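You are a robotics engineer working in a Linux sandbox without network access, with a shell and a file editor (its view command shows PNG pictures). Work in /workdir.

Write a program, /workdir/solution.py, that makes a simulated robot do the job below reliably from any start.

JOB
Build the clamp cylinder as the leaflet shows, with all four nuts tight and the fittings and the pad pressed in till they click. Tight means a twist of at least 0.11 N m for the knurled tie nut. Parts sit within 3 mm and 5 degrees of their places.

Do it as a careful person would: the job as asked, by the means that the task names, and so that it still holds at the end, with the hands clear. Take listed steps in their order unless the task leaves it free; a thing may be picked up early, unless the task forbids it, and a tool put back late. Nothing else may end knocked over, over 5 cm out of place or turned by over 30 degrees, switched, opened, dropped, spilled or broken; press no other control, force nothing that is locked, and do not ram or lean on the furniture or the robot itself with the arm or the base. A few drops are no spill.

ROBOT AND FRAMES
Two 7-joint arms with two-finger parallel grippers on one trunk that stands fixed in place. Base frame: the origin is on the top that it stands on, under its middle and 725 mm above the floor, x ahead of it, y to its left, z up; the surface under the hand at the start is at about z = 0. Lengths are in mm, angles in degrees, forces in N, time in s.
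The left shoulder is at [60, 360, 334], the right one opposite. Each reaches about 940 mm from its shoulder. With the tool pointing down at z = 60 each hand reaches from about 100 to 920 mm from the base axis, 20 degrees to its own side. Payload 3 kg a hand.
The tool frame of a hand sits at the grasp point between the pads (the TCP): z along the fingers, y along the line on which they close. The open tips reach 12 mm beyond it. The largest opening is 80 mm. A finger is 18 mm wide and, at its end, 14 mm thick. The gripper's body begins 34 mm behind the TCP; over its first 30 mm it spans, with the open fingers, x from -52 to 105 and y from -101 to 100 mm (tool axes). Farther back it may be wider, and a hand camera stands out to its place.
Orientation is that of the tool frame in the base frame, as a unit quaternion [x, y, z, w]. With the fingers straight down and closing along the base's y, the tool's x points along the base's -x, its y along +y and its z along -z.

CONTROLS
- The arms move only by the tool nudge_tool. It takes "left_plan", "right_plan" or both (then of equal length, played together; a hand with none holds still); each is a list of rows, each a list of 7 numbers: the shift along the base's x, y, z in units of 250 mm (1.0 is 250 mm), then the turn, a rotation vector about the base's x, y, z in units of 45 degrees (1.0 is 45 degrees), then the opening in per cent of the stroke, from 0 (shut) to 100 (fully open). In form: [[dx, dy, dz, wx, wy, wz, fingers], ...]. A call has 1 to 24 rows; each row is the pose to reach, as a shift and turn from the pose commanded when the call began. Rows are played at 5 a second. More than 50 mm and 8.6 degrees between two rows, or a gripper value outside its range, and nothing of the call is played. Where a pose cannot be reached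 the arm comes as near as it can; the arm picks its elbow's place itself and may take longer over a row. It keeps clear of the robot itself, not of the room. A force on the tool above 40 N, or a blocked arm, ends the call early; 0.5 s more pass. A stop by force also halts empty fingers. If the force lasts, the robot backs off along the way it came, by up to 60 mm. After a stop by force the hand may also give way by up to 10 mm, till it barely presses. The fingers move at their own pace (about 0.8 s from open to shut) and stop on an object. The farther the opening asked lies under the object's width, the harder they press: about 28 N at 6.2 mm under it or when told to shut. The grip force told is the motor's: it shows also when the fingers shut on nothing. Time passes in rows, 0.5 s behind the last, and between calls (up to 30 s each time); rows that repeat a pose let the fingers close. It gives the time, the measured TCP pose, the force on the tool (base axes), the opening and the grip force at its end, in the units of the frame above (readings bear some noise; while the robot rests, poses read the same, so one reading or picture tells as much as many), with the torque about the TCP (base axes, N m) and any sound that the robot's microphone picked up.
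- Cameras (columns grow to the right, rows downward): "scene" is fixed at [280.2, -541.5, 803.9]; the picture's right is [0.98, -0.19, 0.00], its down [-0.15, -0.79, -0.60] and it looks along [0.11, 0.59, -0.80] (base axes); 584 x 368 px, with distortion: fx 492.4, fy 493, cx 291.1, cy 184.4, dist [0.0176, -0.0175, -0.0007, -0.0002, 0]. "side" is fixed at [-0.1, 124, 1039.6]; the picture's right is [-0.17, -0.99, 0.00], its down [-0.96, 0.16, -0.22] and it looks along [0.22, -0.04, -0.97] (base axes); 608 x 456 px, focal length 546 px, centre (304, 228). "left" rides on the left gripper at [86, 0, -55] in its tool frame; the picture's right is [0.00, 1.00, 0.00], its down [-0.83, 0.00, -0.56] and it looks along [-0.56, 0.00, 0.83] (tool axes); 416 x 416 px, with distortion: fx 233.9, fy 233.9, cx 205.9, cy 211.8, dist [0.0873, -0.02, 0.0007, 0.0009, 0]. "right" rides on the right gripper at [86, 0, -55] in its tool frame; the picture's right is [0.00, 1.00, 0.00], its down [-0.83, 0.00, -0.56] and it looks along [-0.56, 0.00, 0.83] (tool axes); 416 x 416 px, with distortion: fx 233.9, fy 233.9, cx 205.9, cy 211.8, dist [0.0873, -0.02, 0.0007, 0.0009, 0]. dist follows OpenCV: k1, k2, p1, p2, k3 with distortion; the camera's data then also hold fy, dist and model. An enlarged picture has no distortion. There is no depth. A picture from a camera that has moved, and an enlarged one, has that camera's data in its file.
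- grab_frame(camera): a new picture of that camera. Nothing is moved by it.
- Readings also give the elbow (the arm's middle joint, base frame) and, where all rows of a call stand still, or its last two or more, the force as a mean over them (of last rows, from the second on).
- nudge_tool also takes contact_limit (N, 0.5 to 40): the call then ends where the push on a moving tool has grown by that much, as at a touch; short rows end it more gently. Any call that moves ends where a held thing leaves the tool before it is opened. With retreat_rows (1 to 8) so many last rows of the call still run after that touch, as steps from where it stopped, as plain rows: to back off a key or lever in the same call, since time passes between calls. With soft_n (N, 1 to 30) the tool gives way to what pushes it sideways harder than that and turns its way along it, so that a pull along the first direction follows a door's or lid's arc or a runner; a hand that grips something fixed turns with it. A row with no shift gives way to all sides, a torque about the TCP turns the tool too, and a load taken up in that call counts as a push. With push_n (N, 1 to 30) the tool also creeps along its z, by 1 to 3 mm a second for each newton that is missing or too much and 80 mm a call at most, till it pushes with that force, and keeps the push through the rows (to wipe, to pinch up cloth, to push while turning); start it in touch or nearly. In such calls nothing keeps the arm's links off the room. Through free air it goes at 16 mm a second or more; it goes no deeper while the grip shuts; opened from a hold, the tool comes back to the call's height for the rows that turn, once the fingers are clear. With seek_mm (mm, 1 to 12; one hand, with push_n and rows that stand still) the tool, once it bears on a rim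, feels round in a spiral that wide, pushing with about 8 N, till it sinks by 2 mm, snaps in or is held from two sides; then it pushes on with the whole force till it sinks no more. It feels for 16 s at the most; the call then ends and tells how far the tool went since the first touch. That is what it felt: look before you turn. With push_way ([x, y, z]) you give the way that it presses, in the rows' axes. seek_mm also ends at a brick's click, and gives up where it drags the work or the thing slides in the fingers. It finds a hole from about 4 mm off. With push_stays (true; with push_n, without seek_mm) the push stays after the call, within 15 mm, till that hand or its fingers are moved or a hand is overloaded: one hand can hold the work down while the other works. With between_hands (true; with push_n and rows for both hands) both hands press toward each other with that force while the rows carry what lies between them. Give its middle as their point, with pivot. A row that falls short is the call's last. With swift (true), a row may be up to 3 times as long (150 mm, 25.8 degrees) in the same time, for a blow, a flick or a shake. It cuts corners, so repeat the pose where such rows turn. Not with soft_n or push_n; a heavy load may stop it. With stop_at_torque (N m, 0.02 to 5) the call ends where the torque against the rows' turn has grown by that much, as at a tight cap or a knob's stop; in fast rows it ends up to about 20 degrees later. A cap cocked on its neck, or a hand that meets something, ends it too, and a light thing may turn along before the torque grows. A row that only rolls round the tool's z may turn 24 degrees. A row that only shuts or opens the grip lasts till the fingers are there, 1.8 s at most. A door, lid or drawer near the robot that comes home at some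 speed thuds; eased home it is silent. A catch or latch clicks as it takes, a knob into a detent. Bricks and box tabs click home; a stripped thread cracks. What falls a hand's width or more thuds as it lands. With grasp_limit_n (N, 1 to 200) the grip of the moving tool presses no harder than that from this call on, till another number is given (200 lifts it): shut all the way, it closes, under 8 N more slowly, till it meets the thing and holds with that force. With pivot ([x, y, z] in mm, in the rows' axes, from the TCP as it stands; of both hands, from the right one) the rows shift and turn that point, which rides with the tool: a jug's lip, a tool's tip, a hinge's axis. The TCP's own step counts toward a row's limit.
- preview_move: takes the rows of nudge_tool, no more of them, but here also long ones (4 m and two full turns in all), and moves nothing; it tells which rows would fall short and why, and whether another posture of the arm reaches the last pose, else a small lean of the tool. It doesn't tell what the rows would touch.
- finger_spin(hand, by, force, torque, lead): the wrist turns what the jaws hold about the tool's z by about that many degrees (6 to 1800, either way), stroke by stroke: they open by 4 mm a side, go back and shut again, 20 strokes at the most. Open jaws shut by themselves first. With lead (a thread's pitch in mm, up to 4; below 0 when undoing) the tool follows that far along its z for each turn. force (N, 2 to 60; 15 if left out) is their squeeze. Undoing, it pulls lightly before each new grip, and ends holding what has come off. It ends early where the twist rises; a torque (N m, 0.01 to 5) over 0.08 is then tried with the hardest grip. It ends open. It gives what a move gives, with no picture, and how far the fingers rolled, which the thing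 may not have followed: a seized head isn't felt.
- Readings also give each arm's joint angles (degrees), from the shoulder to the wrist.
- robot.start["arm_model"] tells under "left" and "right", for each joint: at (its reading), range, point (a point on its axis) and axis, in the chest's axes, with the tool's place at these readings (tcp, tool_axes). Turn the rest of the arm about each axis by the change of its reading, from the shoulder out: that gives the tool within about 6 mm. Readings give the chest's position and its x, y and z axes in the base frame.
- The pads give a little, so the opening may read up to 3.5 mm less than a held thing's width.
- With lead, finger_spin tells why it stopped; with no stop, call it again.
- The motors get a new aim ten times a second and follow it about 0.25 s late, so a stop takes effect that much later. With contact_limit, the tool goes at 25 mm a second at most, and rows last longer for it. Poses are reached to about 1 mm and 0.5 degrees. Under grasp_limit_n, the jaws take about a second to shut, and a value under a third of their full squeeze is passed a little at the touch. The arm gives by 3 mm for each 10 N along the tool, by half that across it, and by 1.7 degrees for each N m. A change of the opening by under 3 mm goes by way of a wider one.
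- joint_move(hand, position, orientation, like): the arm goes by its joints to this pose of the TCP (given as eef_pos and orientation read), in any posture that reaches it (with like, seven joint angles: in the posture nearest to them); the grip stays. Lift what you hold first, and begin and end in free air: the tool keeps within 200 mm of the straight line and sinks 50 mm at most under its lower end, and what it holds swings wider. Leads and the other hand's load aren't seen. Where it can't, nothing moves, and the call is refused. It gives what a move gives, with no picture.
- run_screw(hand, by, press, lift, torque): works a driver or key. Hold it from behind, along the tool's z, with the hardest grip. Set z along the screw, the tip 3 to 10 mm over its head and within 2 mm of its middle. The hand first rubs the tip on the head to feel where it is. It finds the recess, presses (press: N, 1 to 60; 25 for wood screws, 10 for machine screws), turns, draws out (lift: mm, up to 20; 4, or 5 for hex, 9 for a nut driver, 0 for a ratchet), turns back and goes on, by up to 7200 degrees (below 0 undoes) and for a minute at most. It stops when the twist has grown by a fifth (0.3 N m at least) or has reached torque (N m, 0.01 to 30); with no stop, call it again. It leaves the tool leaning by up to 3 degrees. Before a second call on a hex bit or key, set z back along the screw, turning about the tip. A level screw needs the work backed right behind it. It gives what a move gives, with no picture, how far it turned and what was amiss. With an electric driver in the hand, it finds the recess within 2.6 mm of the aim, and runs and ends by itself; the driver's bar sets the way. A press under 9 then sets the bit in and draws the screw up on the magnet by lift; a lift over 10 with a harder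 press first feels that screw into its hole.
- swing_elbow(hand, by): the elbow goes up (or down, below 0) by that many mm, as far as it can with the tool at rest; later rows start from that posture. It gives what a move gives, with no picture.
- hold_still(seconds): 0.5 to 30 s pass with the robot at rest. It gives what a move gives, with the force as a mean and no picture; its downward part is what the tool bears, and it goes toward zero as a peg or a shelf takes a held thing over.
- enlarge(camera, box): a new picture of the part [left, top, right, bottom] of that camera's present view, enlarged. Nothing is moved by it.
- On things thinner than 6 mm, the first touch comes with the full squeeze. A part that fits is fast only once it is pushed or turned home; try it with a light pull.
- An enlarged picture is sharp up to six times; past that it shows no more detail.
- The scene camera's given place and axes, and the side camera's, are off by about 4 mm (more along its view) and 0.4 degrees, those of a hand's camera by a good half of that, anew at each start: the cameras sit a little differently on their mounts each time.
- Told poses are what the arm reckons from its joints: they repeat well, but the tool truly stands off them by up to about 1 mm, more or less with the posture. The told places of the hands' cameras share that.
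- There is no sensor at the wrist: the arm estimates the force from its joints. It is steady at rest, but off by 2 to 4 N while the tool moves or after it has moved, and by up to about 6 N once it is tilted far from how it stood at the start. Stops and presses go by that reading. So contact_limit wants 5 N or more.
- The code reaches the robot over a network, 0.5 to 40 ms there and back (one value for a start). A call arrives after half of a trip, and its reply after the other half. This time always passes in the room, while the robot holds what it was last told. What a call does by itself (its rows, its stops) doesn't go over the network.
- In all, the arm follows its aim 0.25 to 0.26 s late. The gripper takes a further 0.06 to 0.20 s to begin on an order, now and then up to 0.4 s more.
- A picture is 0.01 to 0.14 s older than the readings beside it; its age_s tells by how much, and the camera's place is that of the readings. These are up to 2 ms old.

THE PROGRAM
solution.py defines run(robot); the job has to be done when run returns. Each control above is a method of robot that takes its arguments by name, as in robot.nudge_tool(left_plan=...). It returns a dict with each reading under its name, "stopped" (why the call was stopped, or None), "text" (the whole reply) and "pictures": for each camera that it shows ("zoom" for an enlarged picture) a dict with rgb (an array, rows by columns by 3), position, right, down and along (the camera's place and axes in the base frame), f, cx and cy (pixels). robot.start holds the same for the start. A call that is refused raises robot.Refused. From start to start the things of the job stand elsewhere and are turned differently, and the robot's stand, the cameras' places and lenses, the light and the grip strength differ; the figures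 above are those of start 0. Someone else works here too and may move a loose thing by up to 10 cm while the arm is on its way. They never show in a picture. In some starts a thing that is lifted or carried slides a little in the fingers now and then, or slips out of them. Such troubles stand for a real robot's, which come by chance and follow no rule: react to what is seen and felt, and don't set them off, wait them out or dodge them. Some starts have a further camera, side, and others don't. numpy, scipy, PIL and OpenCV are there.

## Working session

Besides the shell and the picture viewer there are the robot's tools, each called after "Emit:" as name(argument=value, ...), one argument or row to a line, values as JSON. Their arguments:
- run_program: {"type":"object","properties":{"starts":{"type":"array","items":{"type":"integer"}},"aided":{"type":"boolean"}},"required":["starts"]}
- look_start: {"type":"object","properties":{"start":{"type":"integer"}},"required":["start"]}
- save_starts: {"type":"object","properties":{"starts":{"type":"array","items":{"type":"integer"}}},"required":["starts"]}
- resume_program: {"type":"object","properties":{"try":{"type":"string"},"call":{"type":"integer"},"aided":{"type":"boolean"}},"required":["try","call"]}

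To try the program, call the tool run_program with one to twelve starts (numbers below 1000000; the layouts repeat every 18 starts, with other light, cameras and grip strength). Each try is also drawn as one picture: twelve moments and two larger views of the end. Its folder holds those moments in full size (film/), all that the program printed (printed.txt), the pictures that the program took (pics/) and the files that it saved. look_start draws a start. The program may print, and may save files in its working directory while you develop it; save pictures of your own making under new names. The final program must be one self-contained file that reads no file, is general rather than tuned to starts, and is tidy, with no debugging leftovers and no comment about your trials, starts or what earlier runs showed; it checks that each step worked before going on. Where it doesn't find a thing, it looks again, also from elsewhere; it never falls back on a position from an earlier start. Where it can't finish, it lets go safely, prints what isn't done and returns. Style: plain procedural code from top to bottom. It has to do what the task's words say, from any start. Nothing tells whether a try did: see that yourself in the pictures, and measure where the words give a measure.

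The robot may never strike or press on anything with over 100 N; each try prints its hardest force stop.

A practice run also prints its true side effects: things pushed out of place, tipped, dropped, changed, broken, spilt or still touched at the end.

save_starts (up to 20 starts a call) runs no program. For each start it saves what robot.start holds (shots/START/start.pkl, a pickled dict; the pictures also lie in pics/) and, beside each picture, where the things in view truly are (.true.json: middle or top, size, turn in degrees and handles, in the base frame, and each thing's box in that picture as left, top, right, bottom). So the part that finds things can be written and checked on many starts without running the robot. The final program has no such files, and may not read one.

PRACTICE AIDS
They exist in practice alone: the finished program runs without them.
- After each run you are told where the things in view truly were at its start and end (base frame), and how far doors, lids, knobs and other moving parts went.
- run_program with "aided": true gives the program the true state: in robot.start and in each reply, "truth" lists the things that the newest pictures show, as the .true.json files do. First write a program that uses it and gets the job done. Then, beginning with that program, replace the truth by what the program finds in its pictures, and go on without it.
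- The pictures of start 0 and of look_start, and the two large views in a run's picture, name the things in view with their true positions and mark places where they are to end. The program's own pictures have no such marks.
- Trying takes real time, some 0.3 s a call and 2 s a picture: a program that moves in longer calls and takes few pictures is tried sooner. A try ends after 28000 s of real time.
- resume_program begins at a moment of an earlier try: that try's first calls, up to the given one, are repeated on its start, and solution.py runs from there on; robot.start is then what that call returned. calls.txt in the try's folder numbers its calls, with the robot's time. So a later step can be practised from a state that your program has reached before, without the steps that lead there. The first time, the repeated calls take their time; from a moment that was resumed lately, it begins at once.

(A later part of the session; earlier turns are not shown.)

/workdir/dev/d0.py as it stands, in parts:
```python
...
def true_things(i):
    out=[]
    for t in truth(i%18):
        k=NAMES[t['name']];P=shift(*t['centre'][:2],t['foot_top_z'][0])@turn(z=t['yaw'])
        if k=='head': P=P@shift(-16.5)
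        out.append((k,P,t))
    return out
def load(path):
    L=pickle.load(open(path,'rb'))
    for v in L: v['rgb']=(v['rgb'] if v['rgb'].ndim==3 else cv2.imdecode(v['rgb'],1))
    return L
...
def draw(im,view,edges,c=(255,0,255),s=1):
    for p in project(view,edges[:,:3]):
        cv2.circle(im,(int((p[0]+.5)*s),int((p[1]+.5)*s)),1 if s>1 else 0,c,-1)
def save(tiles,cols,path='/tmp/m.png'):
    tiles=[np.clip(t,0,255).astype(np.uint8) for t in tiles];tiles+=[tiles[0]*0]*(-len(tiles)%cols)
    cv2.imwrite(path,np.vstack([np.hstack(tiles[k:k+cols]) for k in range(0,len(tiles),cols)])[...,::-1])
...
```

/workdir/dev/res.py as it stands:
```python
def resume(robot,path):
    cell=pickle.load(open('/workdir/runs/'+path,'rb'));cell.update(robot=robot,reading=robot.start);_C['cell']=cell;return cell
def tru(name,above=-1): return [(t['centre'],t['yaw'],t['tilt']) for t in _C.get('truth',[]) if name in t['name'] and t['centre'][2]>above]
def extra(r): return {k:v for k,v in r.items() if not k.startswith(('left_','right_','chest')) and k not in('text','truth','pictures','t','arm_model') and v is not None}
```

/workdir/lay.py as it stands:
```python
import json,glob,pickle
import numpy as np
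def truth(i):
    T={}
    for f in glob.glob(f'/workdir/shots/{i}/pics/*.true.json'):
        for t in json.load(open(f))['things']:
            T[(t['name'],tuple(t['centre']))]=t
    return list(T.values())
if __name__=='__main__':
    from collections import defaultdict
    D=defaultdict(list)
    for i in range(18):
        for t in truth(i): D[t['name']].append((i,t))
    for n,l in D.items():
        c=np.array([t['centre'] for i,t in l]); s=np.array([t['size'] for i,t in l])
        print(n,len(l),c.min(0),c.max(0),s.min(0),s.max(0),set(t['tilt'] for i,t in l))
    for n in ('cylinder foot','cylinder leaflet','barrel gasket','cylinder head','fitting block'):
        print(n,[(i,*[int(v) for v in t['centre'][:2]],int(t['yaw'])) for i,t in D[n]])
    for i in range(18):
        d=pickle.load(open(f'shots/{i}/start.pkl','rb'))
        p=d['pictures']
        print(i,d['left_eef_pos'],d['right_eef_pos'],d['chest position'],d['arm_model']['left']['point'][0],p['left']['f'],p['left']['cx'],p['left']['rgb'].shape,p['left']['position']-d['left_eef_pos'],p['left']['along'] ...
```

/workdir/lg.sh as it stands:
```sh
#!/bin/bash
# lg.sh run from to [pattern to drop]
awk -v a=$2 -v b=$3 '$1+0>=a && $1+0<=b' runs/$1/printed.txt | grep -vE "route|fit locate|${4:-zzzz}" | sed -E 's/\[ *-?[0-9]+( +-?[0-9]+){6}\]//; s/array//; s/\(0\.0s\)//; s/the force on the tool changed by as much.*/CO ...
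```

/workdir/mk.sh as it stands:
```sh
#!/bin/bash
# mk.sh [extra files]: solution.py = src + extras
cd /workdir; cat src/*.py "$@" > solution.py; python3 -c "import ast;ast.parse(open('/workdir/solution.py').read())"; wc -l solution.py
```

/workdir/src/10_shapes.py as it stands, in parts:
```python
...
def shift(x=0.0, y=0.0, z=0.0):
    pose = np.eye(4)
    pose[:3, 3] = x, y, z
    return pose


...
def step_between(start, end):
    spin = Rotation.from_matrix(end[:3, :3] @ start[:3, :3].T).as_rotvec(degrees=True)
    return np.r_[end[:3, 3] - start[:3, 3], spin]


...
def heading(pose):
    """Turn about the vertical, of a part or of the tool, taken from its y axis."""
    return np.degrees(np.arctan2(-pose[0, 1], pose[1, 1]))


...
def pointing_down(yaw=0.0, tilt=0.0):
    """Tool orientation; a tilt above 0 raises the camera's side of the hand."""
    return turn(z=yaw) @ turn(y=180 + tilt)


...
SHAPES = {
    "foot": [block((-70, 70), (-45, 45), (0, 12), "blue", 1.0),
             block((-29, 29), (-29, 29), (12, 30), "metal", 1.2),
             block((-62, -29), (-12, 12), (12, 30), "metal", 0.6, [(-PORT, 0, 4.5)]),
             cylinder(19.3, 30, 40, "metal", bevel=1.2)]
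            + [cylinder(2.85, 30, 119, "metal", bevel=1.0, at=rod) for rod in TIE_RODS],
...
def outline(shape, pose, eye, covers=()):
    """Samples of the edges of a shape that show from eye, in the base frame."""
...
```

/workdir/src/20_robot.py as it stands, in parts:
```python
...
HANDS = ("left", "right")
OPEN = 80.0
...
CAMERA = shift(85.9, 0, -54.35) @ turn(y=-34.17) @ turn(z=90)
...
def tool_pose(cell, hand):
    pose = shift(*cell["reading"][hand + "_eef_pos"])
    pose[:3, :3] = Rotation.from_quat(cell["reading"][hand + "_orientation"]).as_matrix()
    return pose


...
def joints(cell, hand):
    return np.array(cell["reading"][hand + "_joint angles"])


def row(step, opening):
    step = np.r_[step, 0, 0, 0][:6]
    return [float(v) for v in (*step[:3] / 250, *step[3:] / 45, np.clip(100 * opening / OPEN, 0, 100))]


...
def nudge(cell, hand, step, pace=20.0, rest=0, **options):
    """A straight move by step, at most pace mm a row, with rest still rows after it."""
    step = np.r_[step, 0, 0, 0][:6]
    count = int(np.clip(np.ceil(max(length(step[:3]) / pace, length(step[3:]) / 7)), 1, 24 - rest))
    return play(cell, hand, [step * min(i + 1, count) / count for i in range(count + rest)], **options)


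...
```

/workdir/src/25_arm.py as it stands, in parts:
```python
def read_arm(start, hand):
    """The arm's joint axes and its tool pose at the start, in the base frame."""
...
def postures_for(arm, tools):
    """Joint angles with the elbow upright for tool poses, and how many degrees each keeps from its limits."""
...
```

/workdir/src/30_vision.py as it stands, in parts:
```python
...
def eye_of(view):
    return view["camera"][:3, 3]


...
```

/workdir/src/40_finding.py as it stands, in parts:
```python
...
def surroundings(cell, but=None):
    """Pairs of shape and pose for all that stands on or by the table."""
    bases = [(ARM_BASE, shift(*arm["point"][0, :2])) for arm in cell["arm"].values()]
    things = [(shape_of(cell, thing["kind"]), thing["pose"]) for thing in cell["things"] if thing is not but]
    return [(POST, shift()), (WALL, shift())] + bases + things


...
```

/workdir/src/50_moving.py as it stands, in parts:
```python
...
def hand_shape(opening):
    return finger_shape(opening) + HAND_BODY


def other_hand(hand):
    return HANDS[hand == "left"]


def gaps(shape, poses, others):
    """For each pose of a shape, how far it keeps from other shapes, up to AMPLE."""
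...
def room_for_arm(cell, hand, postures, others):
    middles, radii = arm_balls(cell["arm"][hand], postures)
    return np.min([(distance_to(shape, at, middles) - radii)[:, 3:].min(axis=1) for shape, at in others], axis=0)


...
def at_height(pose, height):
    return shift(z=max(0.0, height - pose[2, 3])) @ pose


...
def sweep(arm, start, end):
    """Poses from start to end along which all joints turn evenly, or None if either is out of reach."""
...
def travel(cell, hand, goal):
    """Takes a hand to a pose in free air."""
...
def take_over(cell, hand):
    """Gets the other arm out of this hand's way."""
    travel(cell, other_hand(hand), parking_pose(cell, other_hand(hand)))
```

```bash
cd /workdir && ./lg.sh 019_start7 200 252 | head -70
```

```text
 200.5 #173 l nudge 3 [280.5, -138.8, 160.8] F [2.4, 0.3, 0.0] w 36.7 0.2 
 200.5 fit set_in v87 0.57 [ 0.1 -0.5 1.3 0. 0. 0. ]
 200.5 add_part ========== nut call 174 real 350
 200.5 plan_transfer ('left', 19, 'tilt 24', '[209.9 89.1 0. ] h-0 l0') (1.6s)
 205.7 #175 l nudge 15 [211.1, 87.4, 96.0] F [-0.4, 0.0, -0.1] w 27.7 0.1 
 205.7 recognise v89 ['barrel', 'head'] -> None (2.8s)
 205.7 fit pick_up v90 0.61 [-1. 1.8 3.7 0. 0. 0.4]
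 205.7 fit_in_views ('[208.9 91.1 4.2] h-60 l0', ([-0.1, 0.1, 0.5, 0. , 0. , 0. ])) 
 209.6 #179 l nudge 3 [210.1, 88.6, 39.0] F [0.6, -0.2, 0.8] w 27.7 0.0 
 209.6 fit pick_up v91 0.60 [-0.4 0.2 -1.7 0. 0. -0.8]
 209.6 fit_in_views ('[208.8 90.8 1.4] h-61 l0', ([ 0.3, -0.5, -1.1, 0. , 0. , -0. ])) 
 211.2 #181 l nudge 5 {'cl': 8} [209.8, 89.8, 17.1] F [1.2, -1.3, 1.4] w 27.7 0.0 
 212.3 #182 l nudge 2 [209.8, 89.8, 17.0] F [1.1, -1.4, 1.3] w 13.4 28.9 
 212.3 forget nut 
 212.3 fit seen_in_hand v92 0.55 [-0.7 0.1 2.1 -0.1 4. -0.1]
 212.3 seen_in_hand [-0.7 0.1 2.1 -0.1 4. -0.1] (0.8s)
 213.4 #184 l nudge 3 [209.4, 89.4, 47.5] F [1.1, -1.1, -0.5] w 13.4 28.9 
 215.8 #185 l nudge 9 [300.7, -121.4, 183.6] F [0.0, -1.0, -2.0] w 13.4 29.2 
 215.8 fit seen_in_hand v93 0.47 [ 1.4 -0. -1.6 0.2 -4.8 0.1]
 215.8 seen_in_hand [ 0.7 0.1 0.5 0. -0.8 0. ] (0.9s)
 215.8 check_grip [-3.5 0. 13.3] (0.9s)
 215.8 fit_in_views ('[ 278.9 -139.8 -1.4] h-4 l0', ([ 0. , -0.4, -0.8, 0. , 0. , 0. ])) 
 217.1 #188 l nudge 3 [300.2, -123.1, 138.6] F [0.3, -1.5, -0.8] w 13.4 28.7 
 217.1 fit_in_views ('[ 279.2 -139.6 -0.7] h-4 l0', ([-0.2, -0.1, -0.1, 0. , 0. , -0. ])) (0.1s)
 218.1 #190 l nudge 1 [300.1, -123.0, 137.1] F [0.6, -2.1, -0.7] w 13.4 29.4 
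 218.1 line_up [ 301.5 -120. 115.3] h-114 l0 (10.3s)
 219.2 #191 l nudge 4 {'cl': 6} [299.9, -123.3, 135.9] F [0.2, -2.4, 0.5] w 13.4 28.7 row 2: CONTACT
 226.3 #192 l nudge 2 {'push_n': 9, 'seek_mm': 3} [301.8, -120.8, 132.7] F [0.9, -3.7, -0.1] w 13.4 29.1 row 2: it sank and bears again, or is held from two sides; the co
 227.3 #193 l nudge 2 {'cl': 6} [301.8, -120.8, 132.7] F [0.4, -3.1, 0.2] w 13.4 29.4 row 2: CONTACT
 231.5 #194 l nudge 2 {'push_n': 9, 'seek_mm': 3} [301.8, -119.2, 132.6] F [-1.2, 2.7, 1.4] w 13.4 28.8 row 2: it sank and bears again, or is held from two sides; the com
 231.5 !! Setback in lower: the part does not go in
 232.4 #195 l nudge 2 [301.7, -120.3, 142.0] F [-0.3, -2.2, -0.9] w 13.4 29.5 
 233.2 #196 l nudge 1 [300.0, -123.2, 181.2] F [0.4, -2.2, -2.3] w 13.4 29.5 
 233.2 fit seen_in_hand v96 0.48 [-0.3 0. -0.8 0.1 -4.6 0.1]
 233.2 seen_in_hand [-1.1 0.1 1.3 -0. -0.6 0. ] (0.8s)
 233.2 check_grip [-3.5 0. 12.6] (0.8s)
 233.2 fit_in_views ('[ 279.1 -137.5 -0.7] h-3 l0', ([ 0. , -0.1, -0.2, 0. , 0. , -0. ])) (0.1s)
 234.6 #199 l nudge 3 [299.7, -120.7, 138.4] F [0.9, -1.9, -0.1] w 13.4 29.1 
 234.6 fit_in_views ('[ 279.4 -137.4 -0.1] h-3 l0', ([-0.1, -0. , -0.1, 0. , 0. , 0. ])) (0.1s)
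 235.6 #201 l nudge 1 [299.5, -121.7, 136.5] F [0.2, -1.0, -0.3] w 13.4 28.7 
 235.6 line_up [ 301.3 -117.4 115.9] h-113 l0 (7.3s)
 236.6 #202 l nudge 4 {'cl': 6} [299.7, -122.0, 135.7] F [0.7, -0.6, 0.0] w 13.4 29.2 row 2: CONTACT
 244.2 #203 l nudge 2 {'push_n': 9, 'seek_mm': 3} [300.9, -118.9, 132.6] F [-0.3, -2.9, -1.5] w 13.4 28.8 row 2: it sank and bears again, or is held from two sides; the c
 245.2 #204 l nudge 2 {'cl': 6} [300.9, -118.9, 132.6] F [-0.6, -3.0, -1.2] w 13.4 28.9 row 2: CONTACT
 250.1 #205 l nudge 2 {'push_n': 9, 'seek_mm': 3} [301.6, -117.4, 132.2] F [-0.3, -4.0, -1.2] w 13.4 28.3 row 2: it sank and bears again, or is held from two sides; the c
 250.1 !! Setback in lower: the part does not go in
 251.0 #206 l nudge 2 [301.4, -117.2, 141.8] F [0.0, -1.9, -1.2] w 13.4 28.9 
 251.0 !! NotDone in add_part: the nut is not in its place: the part cannot be set in with this grasp
```

```bash
cd /workdir && grep -E "=====|!!| seen_in_hand \[|lower want" runs/019_start8/printed.txt | cut -c1-130 | head -34; ./lg.sh 019_start8 183 215 | head -40; cat dev/d0.py
```

```text
   5.2 place_foot ========== foot call 30 real 57
   5.2 add_part ========== gasket call 30 real 59
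  39.7   seen_in_hand [ 0.6 -0.2 -0.6  0.5  0.4  0. ] (1.3s)
  43.2   seen_in_hand [-0.7 -0.1  0.4  0.4 -0.3  0. ] (1.0s)
  49.2   lower want 45.0 got 45.2 off [0.4 0.3] (5.9s)
  51.6 add_part ========== barrel call 53 real 101
  63.0   seen_in_hand [-0.4  0.3  0.2 -0.3  0.1 -0. ] (0.7s)
  66.7   seen_in_hand [-0.4  0.4  0.1 -0.3 -0.2 -0. ] (0.8s)
  93.3   lower want 0.0 got -0.4 off [-1.5 -2.9] (48.1s)
  96.0 add_part ========== piston call 76 real 181
 102.2   seen_in_hand [-0.2 -0.1  0.4 -0.1 -1.   0. ] (0.8s)
 105.2   seen_in_hand [-0.2  0.  -0.3 -0.3 -1.7 -0. ] (1.2s)
 114.4   lower want 0.0 got 0.7 off [0.7 0.1] (12.5s)
 116.5 add_part ========== buffer ring call 96 real 215
 123.3   seen_in_hand [-0.7 -0.   0.6  0.1 -1.3  0. ] (0.8s)
 126.7   seen_in_hand [-1.   0.   0.8  0.2 -1.3  0. ] (1.3s)
 134.6   lower want 39.0 got 37.7 off [-0.2  0.1] (11.4s)
 136.7 add_part ========== head call 116 real 251
 147.3   seen_in_hand [ 0.7 -0.1 -0.3 -0.   0.4 -0. ] (0.9s)
 150.9   seen_in_hand [ 0.4 -0.1  1.7  0.1 -1.4  0.1] (1.5s)
 157.5   lower want 0.0 got -0.0 off [0.4 0.2] (5.8s)
 159.6 add_part ========== bush call 135 real 285
 182.7   seen_in_hand [-0.1  0.2 -0.2 -0.  -1.3 -0. ] (1.1s)
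 187.3 !! Setback in travel: the hand was stopped on its way
 240.2 !! Setback in pick_up: the part is no longer where it was seen
 313.8 !! Setback in pick_up: the part is no longer where it was seen
 394.9 !! Setback in pick_up: the part is no longer where it was seen
 454.5 !! Setback in pick_up: the part is no longer where it was seen
 520.3 !! Setback in pick_up: the part is no longer where it was seen
 570.2 !! Setback in pick_up: the part is no longer where it was seen
 654.7 !! Setback in pick_up: the part is no longer where it was seen
 706.3 !! Setback in pick_up: the part is no longer where it was seen
 777.2 !! Setback in pick_up: the part is no longer where it was seen
 828.3 !! Setback in pick_up: the part is no longer where it was seen
 183.8 #150 l nudge 3 [206.1, -148.4, 55.3] F [-0.3, 0.0, -1.3] w 24.0 45.2 
 187.3 #151 l nudge 12 [433.6, 227.4, 216.3] F [-0.8, -0.2, 0.3] w 0.0 34.5 thud row 12: the held thing left the tool; the commanded pose is now the measured one
 187.3 !! Setback in travel: the hand was stopped on its way
 188.2 #152 l nudge 1 [433.7, 227.3, 216.2] F [-0.9, 0.1, 0.2] w 11.9 0.1 
 191.2 #153 l nudge 12 [469.7, 299.4, 390.5] F [-0.1, 0.1, -0.1] w 11.9 0.0 
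 193.3 #154 l joint 0 [469.4, 299.8, 389.3] F [-1.2, -0.1, 2.0] w 11.9 0.1 
 193.3 find_leaflet (np.float32(0.48), '[524.3 142.6 0. ] h2 l56') (1.0s)
 193.3 recognise v76 ['piston', 'buffer ring', 'bush'] -> None (1.9s)
 193.3 recognise v77 ['barrel', 'head'] -> None (2.8s)
 193.3 recognise v78 ['barrel', 'head'] -> None (2.8s)
 193.3 recognise v79 ['nut', 'pad'] -> None (0.9s)
 206.1 #160 l nudge 10 [250.3, 630.4, 401.3] F [-0.6, -0.7, -0.5] w 11.9 0.0 
 208.8 #161 l joint 0 [248.4, 630.4, 399.9] F [0.4, -0.9, 1.0] w 11.9 0.1 
 212.5 #162 r nudge 12 [470.0, -200.9, 389.9] F [0.7, 0.9, -0.7] w 69.7 0.2 
import sys;sys.path.insert(0,'/workdir');sys.path.insert(0,'/workdir/dev')
import glob,pickle,time
exec(''.join(open(f).read() for f in sorted(glob.glob('/workdir/src/*.py'))))
from lay import truth
np.set_printoptions(precision=2,suppress=True,linewidth=200)
NAMES={'cylinder foot':'foot','barrel gasket':'gasket','cylinder barrel':'barrel','piston':'piston','buffer ring':'buffer ring','cylinder head':'head','rod bush':'bush','knurled tie nut':'nut','red air fitting':'red fitting','blue air fitting':'blue fitting','pressure pad':'pad','cylinder leaflet':'leaflet','fitting block':'fitting block','gasket rest':'gasket rest'}
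def true_things(i):
    out=[]
    for t in truth(i%18):
        k=NAMES[t['name']];P=shift(*t['centre'][:2],t['foot_top_z'][0])@turn(z=t['yaw'])
        if k=='head': P=P@shift(-16.5)
        out.append((k,P,t))
    return out
def load(path):
    L=pickle.load(open(path,'rb'))
    for v in L: v['rgb']=(v['rgb'] if v['rgb'].ndim==3 else cv2.imdecode(v['rgb'],1))
    return L
def fl(v): return dict(v,rgb=v['rgb'].astype(np.float32))
def draw(im,view,edges,c=(255,0,255),s=1):
    for p in project(view,edges[:,:3]):
        cv2.circle(im,(int((p[0]+.5)*s),int((p[1]+.5)*s)),1 if s>1 else 0,c,-1)
def save(tiles,cols,path='/tmp/m.png'):
    tiles=[np.clip(t,0,255).astype(np.uint8) for t in tiles];tiles+=[tiles[0]*0]*(-len(tiles)%cols)
    cv2.imwrite(path,np.vstack([np.hstack(tiles[k:k+cols]) for k in range(0,len(tiles),cols)])[...,::-1])
S18=[0,1,2,3,4,8,9,11,13,14,16,17]
```

```bash
cd /workdir && ./lg.sh 019_start8 212 241 | head -24; cat > /tmp/a.py <<'E'
exec(open('/workdir/dev/d0.py').read())
L=load('/workdir/runs/019_start8/log.pkl')
for v in L[70:92]: print(v['n'],v['t'],v['side'],v['by'][-4:])
save([cv2.resize(v['rgb'],(330,330)) for v in L[74:90]],4)
E
python3 /tmp/a.py
```

```text
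 212.5 #162 r nudge 12 [470.0, -200.9, 389.9] F [0.7, 0.9, -0.7] w 69.7 0.2 
 215.2 #163 r joint 0 [470.0, -199.6, 390.1] F [1.3, 0.3, -1.1] w 69.7 0.0 
 215.2 find_leaflet (np.float32(0.23), '[569.7 138.7 0. ] h-20 l56') (0.1s)
 215.2 recognise v81 ['piston', 'buffer ring', 'bush'] -> None (2.0s)
 215.2 recognise v82 ['barrel', 'head'] -> None (2.7s)
 215.2 recognise v83 ['nut', 'pad'] -> None (0.8s)
 222.7 #168 r nudge 5 [560.1, -20.2, 379.7] F [1.4, -0.8, -0.2] w 69.7 0.0 
 224.7 #169 r joint 0 [559.9, -19.9, 380.2] F [0.6, -0.9, -1.6] w 69.7 0.1 
 224.7 find_leaflet (np.float32(0.58), '[519.9 255.9 0. ] h2 l56') (0.9s)
 224.7 recognise v85 ['foot'] -> None (2.1s)
 224.7 recognise v86 ['blue fitting'] -> None (0.5s)
 224.7 recognise v87 ['blue fitting'] -> None (0.5s)
 224.7 recognise v88 ['blue fitting'] -> None (0.6s)
 224.7 recognise v89 ['blue fitting'] -> None (0.6s)
 224.7 recognise v90 ['blue fitting'] -> None (0.6s)
 224.7 recognise v91 ['piston', 'buffer ring', 'bush'] -> ('bush', 0.54, '[350.1 135.3 12.4] h40 l90') (2.1s)
 224.7 recognise v92 ['nut', 'pad'] -> ('nut', 0.55, '[678. -54.6 7.5] h92 l90') (0.8s)
 224.7 recognise v93 ['nut', 'pad'] -> None (1.3s)
 224.7 recognise v94 ['nut'] -> None (0.4s)
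 224.7 recognise v95 ['nut'] -> None (0.4s)
 224.7 recognise v96 ['nut'] -> ('nut', 0.44, '[637.7 -19.7 0. ] h0 l0') (0.5s)
 224.7 recognise v97 ['nut'] -> None (0.4s)
 224.7 recognise v98 ['nut'] -> None (0.4s)
 224.7 recognise v99 ['nut'] -> None (0.4s)
70 177.0 left ['g', 'pick_up', 'scan', 'look_at']
71 177.0 left ['g', 'pick_up', 'scan', 'look_at']
72 177.0 left ['g', 'pick_up', 'look_at_part', 'look_at']
73 180.1 left ['g', 'pick_up', 'look_at_part', 'look_at']
74 182.7 left ['g', 'seen_in_hand', 'look_at_part', 'look_at']
75 193.3 left ['g', 'find', 'search', 'scan']
76 193.3 left ['find', 'search', 'scan', 'look_at']
77 193.3 left ['find', 'search', 'scan', 'look_at']
78 193.3 left ['find', 'search', 'scan', 'look_at']
79 193.3 left ['find', 'search', 'scan', 'look_at']
80 215.2 right ['g', 'find', 'search', 'scan']
81 215.2 right ['find', 'search', 'scan', 'look_at']
82 215.2 right ['find', 'search', 'scan', 'look_at']
83 215.2 right ['find', 'search', 'scan', 'look_at']
84 224.7 right ['g', 'find', 'search', 'scan']
85 224.7 right ['find', 'search', 'scan', 'look_at']
86 224.7 right ['find', 'search', 'scan', 'look_at']
87 224.7 right ['find', 'search', 'scan', 'look_at']
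88 224.7 right ['find', 'search', 'scan', 'look_at']
89 224.7 right ['find', 'search', 'scan', 'look_at']
90 224.7 right ['find', 'search', 'scan', 'look_at']
91 224.7 right ['find', 'search', 'scan', 'look_at']
```

View /tmp/m.png

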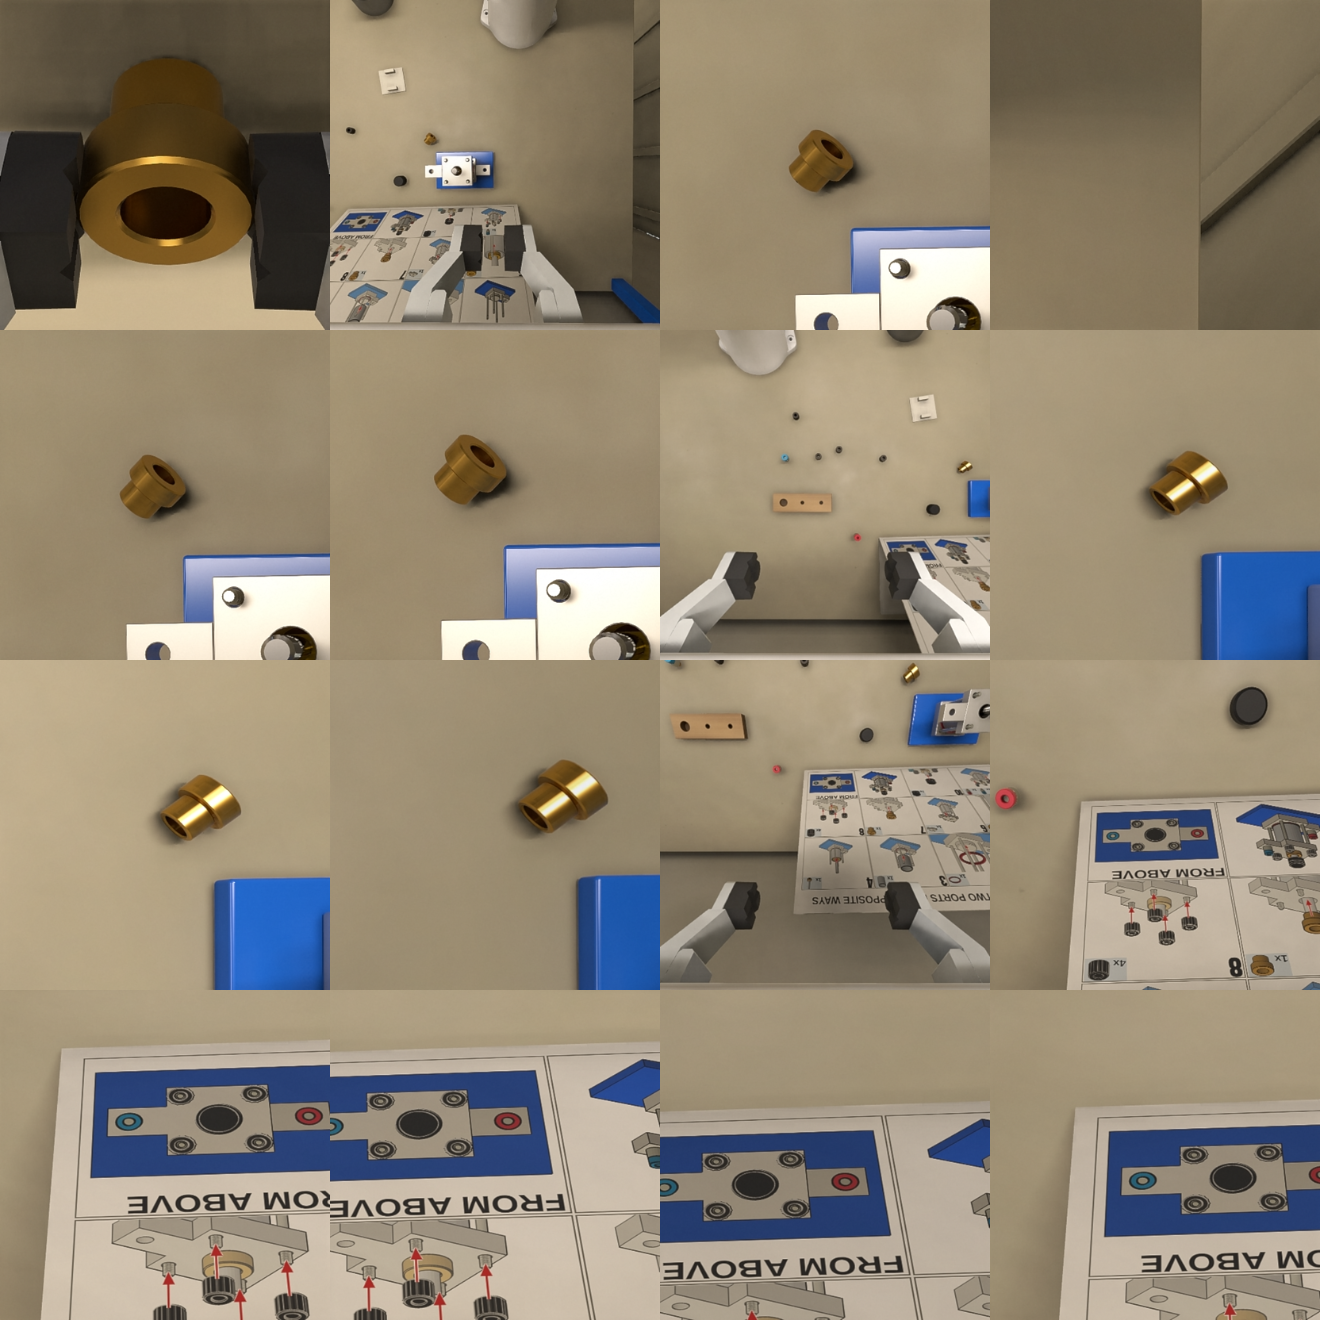

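```bash
cd /workdir && grep -n "===== head" runs/019_start5/printed.txt; t=$(grep "===== head" runs/019_start5/printed.txt | awk '{print int($1)}'); ./lg.sh 019_start5 $t $((t+50)) | head -34; cat > /tmp/a.py <<'E'
exec(open('/workdir/dev/d0.py').read())
L=load('/workdir/runs/019_start5/log.pkl')
V=[v for v in L if len(v['built'])==4 and 'look_at_part' in v['by']][:4]
T=[]
for v in V:
    im=cv2.resize(v['rgb'],None,fx=.8,fy=.8)
    for th in v['things']:
        if th['kind']=='head': draw(im,v,outline(SHAPES['head'],th['pose'],eye_of(v),v['hand']),s=.8)
    T.append(im)
print([(k,P[:3,3],heading(P)) for k,P,t in true_things(5) if k in('head','leaflet')],[(k,P[:3,3],heading(P)) for k,P,t in true_things(8) if k in('leaflet',)])
save(T,4)
E
python3 /tmp/a.py
```

```text
194: 182.6 add_part ========== head call 128 real 320
 182.6 #127 r nudge 3 [306.3, -35.4, 149.7] F [0.2, -0.3, -0.9] w 40.0 0.1 
 182.6 fit set_in v66 0.34 [ 0.5 -0.6 -1.4 0. 0. 0. ]
 182.6 add_part ========== head call 128 real 320
 182.6 plan_transfer ('left', 34, 'tilt 42', '[ 71.1 -136.8 -0. ] h153 l0') (2.4s)
 190.3 #129 r nudge 20 [250.6, -630.5, 399.9] F [0.2, -1.3, 0.4] w 40.0 0.1 
 193.5 #130 r joint 0 [249.1, -630.2, 399.7] F [0.2, 0.6, -0.7] w 40.0 0.1 
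 199.0 #131 l nudge 24 [297.6, -57.7, 175.8] F [0.2, 1.7, 0.1] w 70.0 0.2 
 201.1 #132 l nudge 7 [73.4, -138.2, 100.8] F [-0.8, -0.2, 1.7] w 70.0 0.1 
 201.1 REFUSED joint_move it found no way there; nothing moved
 201.1 recognise v68 ['nut', 'pad'] -> ('nut', 0.57, '[ 53.2 -99.2 7.6] h-117 l90') (0.9s)
 201.1 fit pick_up v69 0.89 [ 3.1 -2.1 -0.6 0. 0. 0.2]
 201.1 fit_in_views ('[ 74.2 -138.9 -0.6] h153 l0', ([ 0., -0., -0., 0., 0., -0.])) 
 203.3 #137 l nudge 4 [75.5, -138.8, 84.7] F [-1.1, -1.4, 1.9] w 70.0 0.1 
 203.3 fit pick_up v70 0.88 [-0.1 -0. 0.2 0. 0. 0. ]
 203.3 fit_in_views ('[ 74.2 -138.9 -0.5] h153 l0', ([ 0. , 0. , -0.1, 0. , 0. , -0. ])) 
 204.2 #139 l nudge 13 {'cl': 8} [75.6, -138.8, 84.8] F [-1.2, -1.2, 1.7] w 70.0 0.0 
 205.7 #140 l nudge 2 [75.8, -139.0, 84.8] F [-1.2, -1.1, 0.1] w 0.0 17.9 
 205.7 !! Setback in pick_up: the fingers did not close on the part
 206.6 #141 l nudge 1 [75.7, -139.0, 84.8] F [-1.1, -1.0, 0.2] w 12.1 0.1 
 207.6 #142 l nudge 2 [75.1, -138.8, 99.7] F [-1.0, -0.5, 1.6] w 12.1 0.0 
 207.6 plan_transfer ('left', 31, 'tilt 42', '[ 74.2 -138.9 -0.5] h153 l0') (2.2s)
 207.6 recognise v72 ['nut', 'pad'] -> None (1.0s)
 207.6 recognise v73 ['nut', 'pad'] -> None (0.9s)
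 207.6 fit pick_up v74 0.89 [ 0.2 -0.3 -0.2 0. 0. 0. ]
 207.6 fit_in_views ('[ 74.4 -139.2 -0.7] h153 l0', ([-0., -0., 0., 0., 0., -0.])) 
 213.2 #147 l nudge 3 [75.5, -139.7, 86.2] F [-0.3, 0.8, 1.8] w 70.2 0.2 
 213.2 fit pick_up v75 0.89 [-0.1 0.3 0.3 0. 0. -0. ]
 213.2 fit_in_views ('[ 74.3 -139.1 -0.6] h153 l0', ([ 0.1, -0.1, -0.2, 0. , 0. , 0. ])) 
 214.1 #149 l nudge 14 {'cl': 8} [75.5, -139.6, 85.2] F [-0.5, 0.4, 1.7] w 70.2 0.0 
 215.7 #150 l nudge 2 [75.5, -139.6, 85.1] F [0.0, 0.2, 1.9] w 0.0 18.3 
 215.7 !! Setback in pick_up: the fingers did not close on the part
 216.8 #151 l nudge 1 [75.5, -139.6, 85.1] F [0.2, 0.2, 1.8] w 12.1 0.1 
 217.6 #152 l nudge 1 [75.6, -139.2, 100.3] F [0.0, -0.4, 0.2] w 12.1 0.0 
 217.6 plan_transfer ('left', 31, 'tilt 42', '[ 74.3 -139.1 -0.6] h153 l0') (2.1s)
[('head', array([  73.7 , -138.49,    0.  ]), np.float64(153.0)), ('leaflet', array([609., 214.,   0.]), np.float64(-88.0))] [('leaflet', array([621., 150.,   0.]), np.float64(-88.0))]
```

View /tmp/m.png

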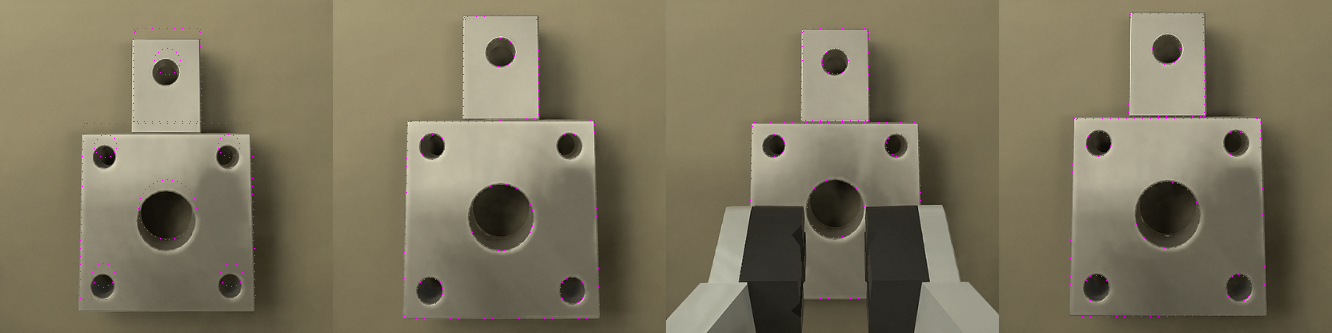

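```bash
cd /workdir && grep -l preview dev/*.py | head; cat > dev/e22.py <<'E'
def _run(robot):
    cell = {"robot": robot, "reading": robot.start, "heard": "", "lens": robot.start["pictures"],
            "arm": {hand: read_arm(robot.start, hand) for hand in HANDS},
            "mount": dict.fromkeys(HANDS, CAMERA), "opening": dict.fromkeys(HANDS, OPEN),
            "held": dict.fromkeys(HANDS), "table colour": {}, "things": [], "built": [], "unreached": []}
    for hand in HANDS: nudge(cell, hand, [0, 0, 390 - tool_pose(cell, hand)[2, 3]], 45)
    take_over(cell,'left');h='left'
    cell['opening'][h]=70
    G=shift(74,-139,250)@pointing_down(-27,42)
    travel(cell,h,G)
    T=tool_pose(cell,h)
    r=robot.preview_move(left_plan=[row(step_between(T,shift(z=z-250)@G),70) for z in (150,120,100,90,80,70,50,30,20)])
    print('RES',{k:v for k,v in r.items() if k not in('pictures','arm_model')})
    G=shift(174,-139,250)@pointing_down(-27,42)
    r=robot.preview_move(left_plan=[row(step_between(T,shift(z=z-250)@G),70) for z in (150,120,100,90,80,70,50,30,20)])
    print('RES',{k:v for k,v in r.items() if k not in('pictures','arm_model')})
E
./mk.sh dev/dbg.py dev/res.py dev/e22.py
```

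```text
dev/base0.py
1678 solution.py
```

Emit:
run_program(
  starts=[5],
)

```text
start 5: the program ran to its end; ended at 8 s after 5 calls; force stops 0; side effects: none; picture: runs/022_start5/film.png
truly, at the start (base frame, mm): cylinder foot middle [308.0, -37.0, 60.0], turned -129.0 degrees; barrel gasket middle [314.0, 160.0, 14.0], turned -62.0 degrees; cylinder barrel middle [302.0, 330.0, 30.0], turned -80.0 degrees; piston middle [131.0, 22.0, 50.0], turned -86.0 degrees; buffer ring middle [432.0, 313.0, 5.0], turned 153.0 degrees; cylinder head middle [59.0, -131.0, 10.0], turned 153.0 degrees; rod bush middle [581.0, -153.0, 11.0], turned -113.0 degrees; knurled tie nut middle [421.0, -92.0, 7.0], turned 105.0 degrees; knurled tie nut middle [436.0, -139.0, 7.0], turned -42.0 degrees; knurled tie nut middle [228.0, -187.0, 7.0], turned 175.0 degrees; knurled tie nut middle [162.0, -68.0, 7.0], turned 72.0 degrees; red air fitting middle [370.0, -174.0, 16.0], turned -126.0 degrees; blue air fitting middle [241.0, -153.0, 16.0], turned -6.0 degrees; pressure pad middle [434.0, 227.0, 9.0], turned 161.0 degrees; cylinder leaflet middle [609.0, 214.0, 133.0], turned -88.0 degrees; fitting block middle [445.0, -250.0, 10.0], turned -90.0 degrees
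truly, at the end (base frame, mm): cylinder foot middle [308.0, -37.0, 60.0], turned -129.0 degrees; barrel gasket middle [314.0, 160.0, 14.0], turned -62.0 degrees; cylinder barrel middle [302.0, 330.0, 30.0], turned -80.0 degrees; piston middle [131.0, 22.0, 50.0], turned -86.0 degrees; buffer ring middle [432.0, 313.0, 5.0], turned 153.0 degrees; cylinder head middle [59.0, -131.0, 10.0], turned 153.0 degrees; rod bush middle [581.0, -153.0, 11.0], turned -113.0 degrees; knurled tie nut middle [421.0, -92.0, 7.0], turned 105.0 degrees; knurled tie nut middle [436.0, -139.0, 7.0], turned -42.0 degrees; knurled tie nut middle [228.0, -187.0, 7.0], turned 175.0 degrees; knurled tie nut middle [162.0, -68.0, 7.0], turned 72.0 degrees; red air fitting middle [370.0, -174.0, 16.0], turned -126.0 degrees; blue air fitting middle [241.0, -153.0, 16.0], turned -6.0 degrees; pressure pad middle [434.0, 227.0, 9.0], turned 161.0 degrees; gasket rest middle [314.0, 160.0, 6.0], turned -62.0 degrees; fitting block middle [445.0, -250.0, 10.0], turned -90.0 degrees
                                                                                                                                                                                                                                                                                                                                                                                                                                                                                                                                                                                                                                                                                                                                                                                                                                                                                                                                                                                                                                                                                                                                                                                                                                                                                                                                                                                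                                                                                                                                                                                                                                                                                                                                                                                                                                                                                                                                                                                                                                                                                                              
END t=8 real=11 built=0 ['8 None: the hand has no way to its goal', ' last):\n  File "solution.py", line 1652, in run\n    try: _run(robot)\n         ~~~~^^^^^^^\n  File "solution.py", line 1672, in _run\n    travel(cell,h,G)\n    ~~~~~~^^^^^^^^^^\n  File "solution.py", line 1616, in g\n    try: r=f(*a,**k)\n           ~^^^^^^^^\n  File "solution.py", line 941, in travel\n    raise Setback("the hand has no way to its goal")\n<run_path>.Setback: the hand has no way to its goal\n']
```

```bash
cd /workdir && grep RES runs/022_start5/printed.txt | cut -c1-1500
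```

```text
(no output)
```

```bash
cd /workdir && cat >> dev/res.py <<'E'
def new_cell(robot):
    return {"robot": robot, "reading": robot.start, "heard": "", "lens": robot.start.get("pictures"),
            "arm": {hand: read_arm(robot.start, hand) for hand in HANDS},
            "mount": dict.fromkeys(HANDS, CAMERA), "opening": dict.fromkeys(HANDS, OPEN),
            "held": dict.fromkeys(HANDS), "table colour": {}, "things": [], "built": [], "unreached": []}
E
cat > dev/e22.py <<'E'
def _run(robot):
    cell=new_cell(robot);rng=np.random.default_rng(0);out=[]
    for hand in HANDS: nudge(cell, hand, [0, 0, 390 - tool_pose(cell, hand)[2, 3]], 45)
    for h in HANDS:
        take_over(cell,h);cell['opening'][h]=50;arm=cell['arm'][h]
        travel(cell,h,shift(330,100*np.sign(arm['point'][0,1]),330)@pointing_down())
        T=tool_pose(cell,h);oth=surroundings(cell);oth=[oth[0]]+oth[2:];n=0
        while n<260:
            a=rng.uniform(-100,100);c=[np.zeros(2),np.zeros(2),np.zeros(2),arm['point'][0,:2],-arm['point'][0,:2]*[-1,1]][rng.integers(5)]
            u=np.array([np.cos(np.radians(a)),np.sin(np.radians(a))]);z=rng.choice([15,25,40,60,95,135]);yaw=rng.uniform(-180,180);tilt=rng.choice([0,12,-12,24,-21,-28,33,42,48,56])
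            P=np.array([shift(*(c+u*d),z)@pointing_down(yaw,tilt) for d in np.arange(400,50,-6.)])
            q,sp=postures_for(arm,P);g=np.minimum(gaps(hand_shape(50),P,oth),room_for_arm(cell,h,q,oth)+15)
            k=(g<-2).argmax()
            if k<16 or sp[k-15:k+1].min()<3: continue
            P=P[k-15:k+1];w=sweep(arm,T,at_height(P[0],200))
            if not w: continue
            w=[w[i] for i in np.linspace(0,len(w)-1,8).astype(int)[1:]]
            rows=[row(step_between(T,p),50) for p in [*w,*P]]
            try: r=robot.preview_move(**{h+'_plan':rows});r={k:v for k,v in r.items() if k not in('pictures','arm_model')}
            except robot.Refused as e: r={'text':'REFUSED '+str(e)}
            out.append((h,P,r,joints(cell,other_hand(h))));n+=1
    pickle.dump((out,cell['arm']),open('probe.pkl','wb'))
E
./mk.sh dev/dbg.py dev/res.py dev/e22.py
```

```text
1689 solution.py
```

Emit:
run_program(
  starts=[5],
)

```text
start 5: the program ran to its end; ended at 96 s after 528 calls; force stops 0; side effects: none; picture: runs/023_start5/film.png
truly, at the start (base frame, mm): cylinder foot middle [308.0, -37.0, 60.0], turned -129.0 degrees; barrel gasket middle [314.0, 160.0, 14.0], turned -62.0 degrees; cylinder barrel middle [302.0, 330.0, 30.0], turned -80.0 degrees; piston middle [131.0, 22.0, 50.0], turned -86.0 degrees; buffer ring middle [432.0, 313.0, 5.0], turned 153.0 degrees; cylinder head middle [59.0, -131.0, 10.0], turned 153.0 degrees; rod bush middle [581.0, -153.0, 11.0], turned -113.0 degrees; knurled tie nut middle [421.0, -92.0, 7.0], turned 105.0 degrees; knurled tie nut middle [436.0, -139.0, 7.0], turned -42.0 degrees; knurled tie nut middle [228.0, -187.0, 7.0], turned 175.0 degrees; knurled tie nut middle [162.0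, -68.0, 7.0], turned 72.0 degrees; red air fitting middle [370.0, -174.0, 16.0], turned -126.0 degrees; blue air fitting middle [241.0, -153.0, 16.0], turned -6.0 degrees; pressure pad middle [434.0, 227.0, 9.0], turned 161.0 degrees; cylinder leaflet middle [609.0, 214.0, 133.0], turned -88.0 degrees; fitting block middle [445.0, -250.0, 10.0], turned -90.0 degrees
truly, at the end (base frame, mm): cylinder foot middle [308.0, -37.0, 60.0], turned -129.0 degrees; barrel gasket middle [314.0, 160.0, 14.0], turned -62.0 degrees; cylinder barrel middle [302.0, 330.0, 30.0], turned -80.0 degrees; piston middle [131.0, 22.0, 50.0], turned -86.0 degrees; buffer ring middle [432.0, 313.0, 5.0], turned 153.0 degrees; cylinder head middle [59.0, -131.0, 10.0], turned 153.0 degrees; rod bush middle [581.0, -153.0, 11.0], turned -113.0 degrees; knurled tie nut middle [421.0, -92.0, 7.0], turned 105.0 degrees; knurled tie nut middle [436.0, -139.0, 7.0], turned -42.0 degrees; knurled tie nut middle [228.0, -187.0, 7.0], turned 175.0 degrees; knurled tie nut middle [162.0, -68.0, 7.0], turned 72.0 degrees; red air fitting middle [370.0, -174.0, 16.0], turned -126.0 degrees; blue air fitting middle [241.0, -153.0, 16.0], turned -6.0 degrees; pressure pad middle [434.0, 227.0, 9.0], turned 161.0 degrees; fitting block middle [445.0, -250.0, 10.0], turned -90.0 degrees; gasket rest middle [314.0, 160.0, 6.0], turned -62.0 degrees
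                                                                                                                                                                                                                                                                                                                                                                                                                                                                                                                                                                                                                                                                                                                                                                                                                                                                                                                                                                                                                                                                                                                                                                                                                                                                                                                                                                                                                                                                                                                                                                                                                                                                                                                                                                                                                                                                                                                                                                                                                                                                                                                                                                                                                                                                                                                                                                                                                                                                                                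                                                                      
END t=58 real=657 built=0 []
```

```bash
cd /workdir && python3 -c "
import pickle
o,a=pickle.load(open('runs/023_start5/probe.pkl','rb'))
for x in o[:4]: print(str(x[2])[:1100]);print()
"
```

```text
{'stopped': None, 'text': "left hand would fall short: row 6, 7, 8, 9, 10, 11, 12, 13, 14, 15, 16, 17, 18, 19, 20, 21, 22, 23 (row 6: the arm would meet the robot's body; short by 10.0 mm and 74.0 degrees; no clear posture reaches the last pose from here)", 'left hand would fall short': "row 6, 7, 8, 9, 10, 11, 12, 13, 14, 15, 16, 17, 18, 19, 20, 21, 22, 23 (row 6: the arm would meet the robot's body; short by 10.0 mm and 74.0 degrees; no clear posture reaches the last pose from here)"}

{'stopped': None, 'text': 'every row is in reach', 'every row is in reach': ''}

{'stopped': None, 'text': 'left hand would fall short: row 19, 20, 21, 22, 23 (row 19: the arm would meet the other arm; short by 6.0 mm and 0.0 degrees; no clear posture reaches the last pose from here)', 'left hand would fall short': 'row 19, 20, 21, 22, 23 (row 19: the arm would meet the other arm; short by 6.0 mm and 0.0 degrees; no clear posture reaches the last pose from here)'}

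{'stopped': None, 'text': "left hand would fall short: row 6, 7, 8, 9, 10, 11, 12, 13, 14, 15, 16, 17, 18, 19, 20, 21, 22, 23 (row 6: the arm would meet the robot's body; short by 12.0 mm and 84.0 degrees; another posture of the arm reaches the last pose)", 'left hand would fall short': "row 6, 7, 8, 9, 10, 11, 12, 13, 14, 15, 16, 17, 18, 19, 20, 21, 22, 23 (row 6: the arm would meet the robot's body; short by 12.0 mm and 84.0 degrees; another posture of the arm reaches the last pose)"}
```

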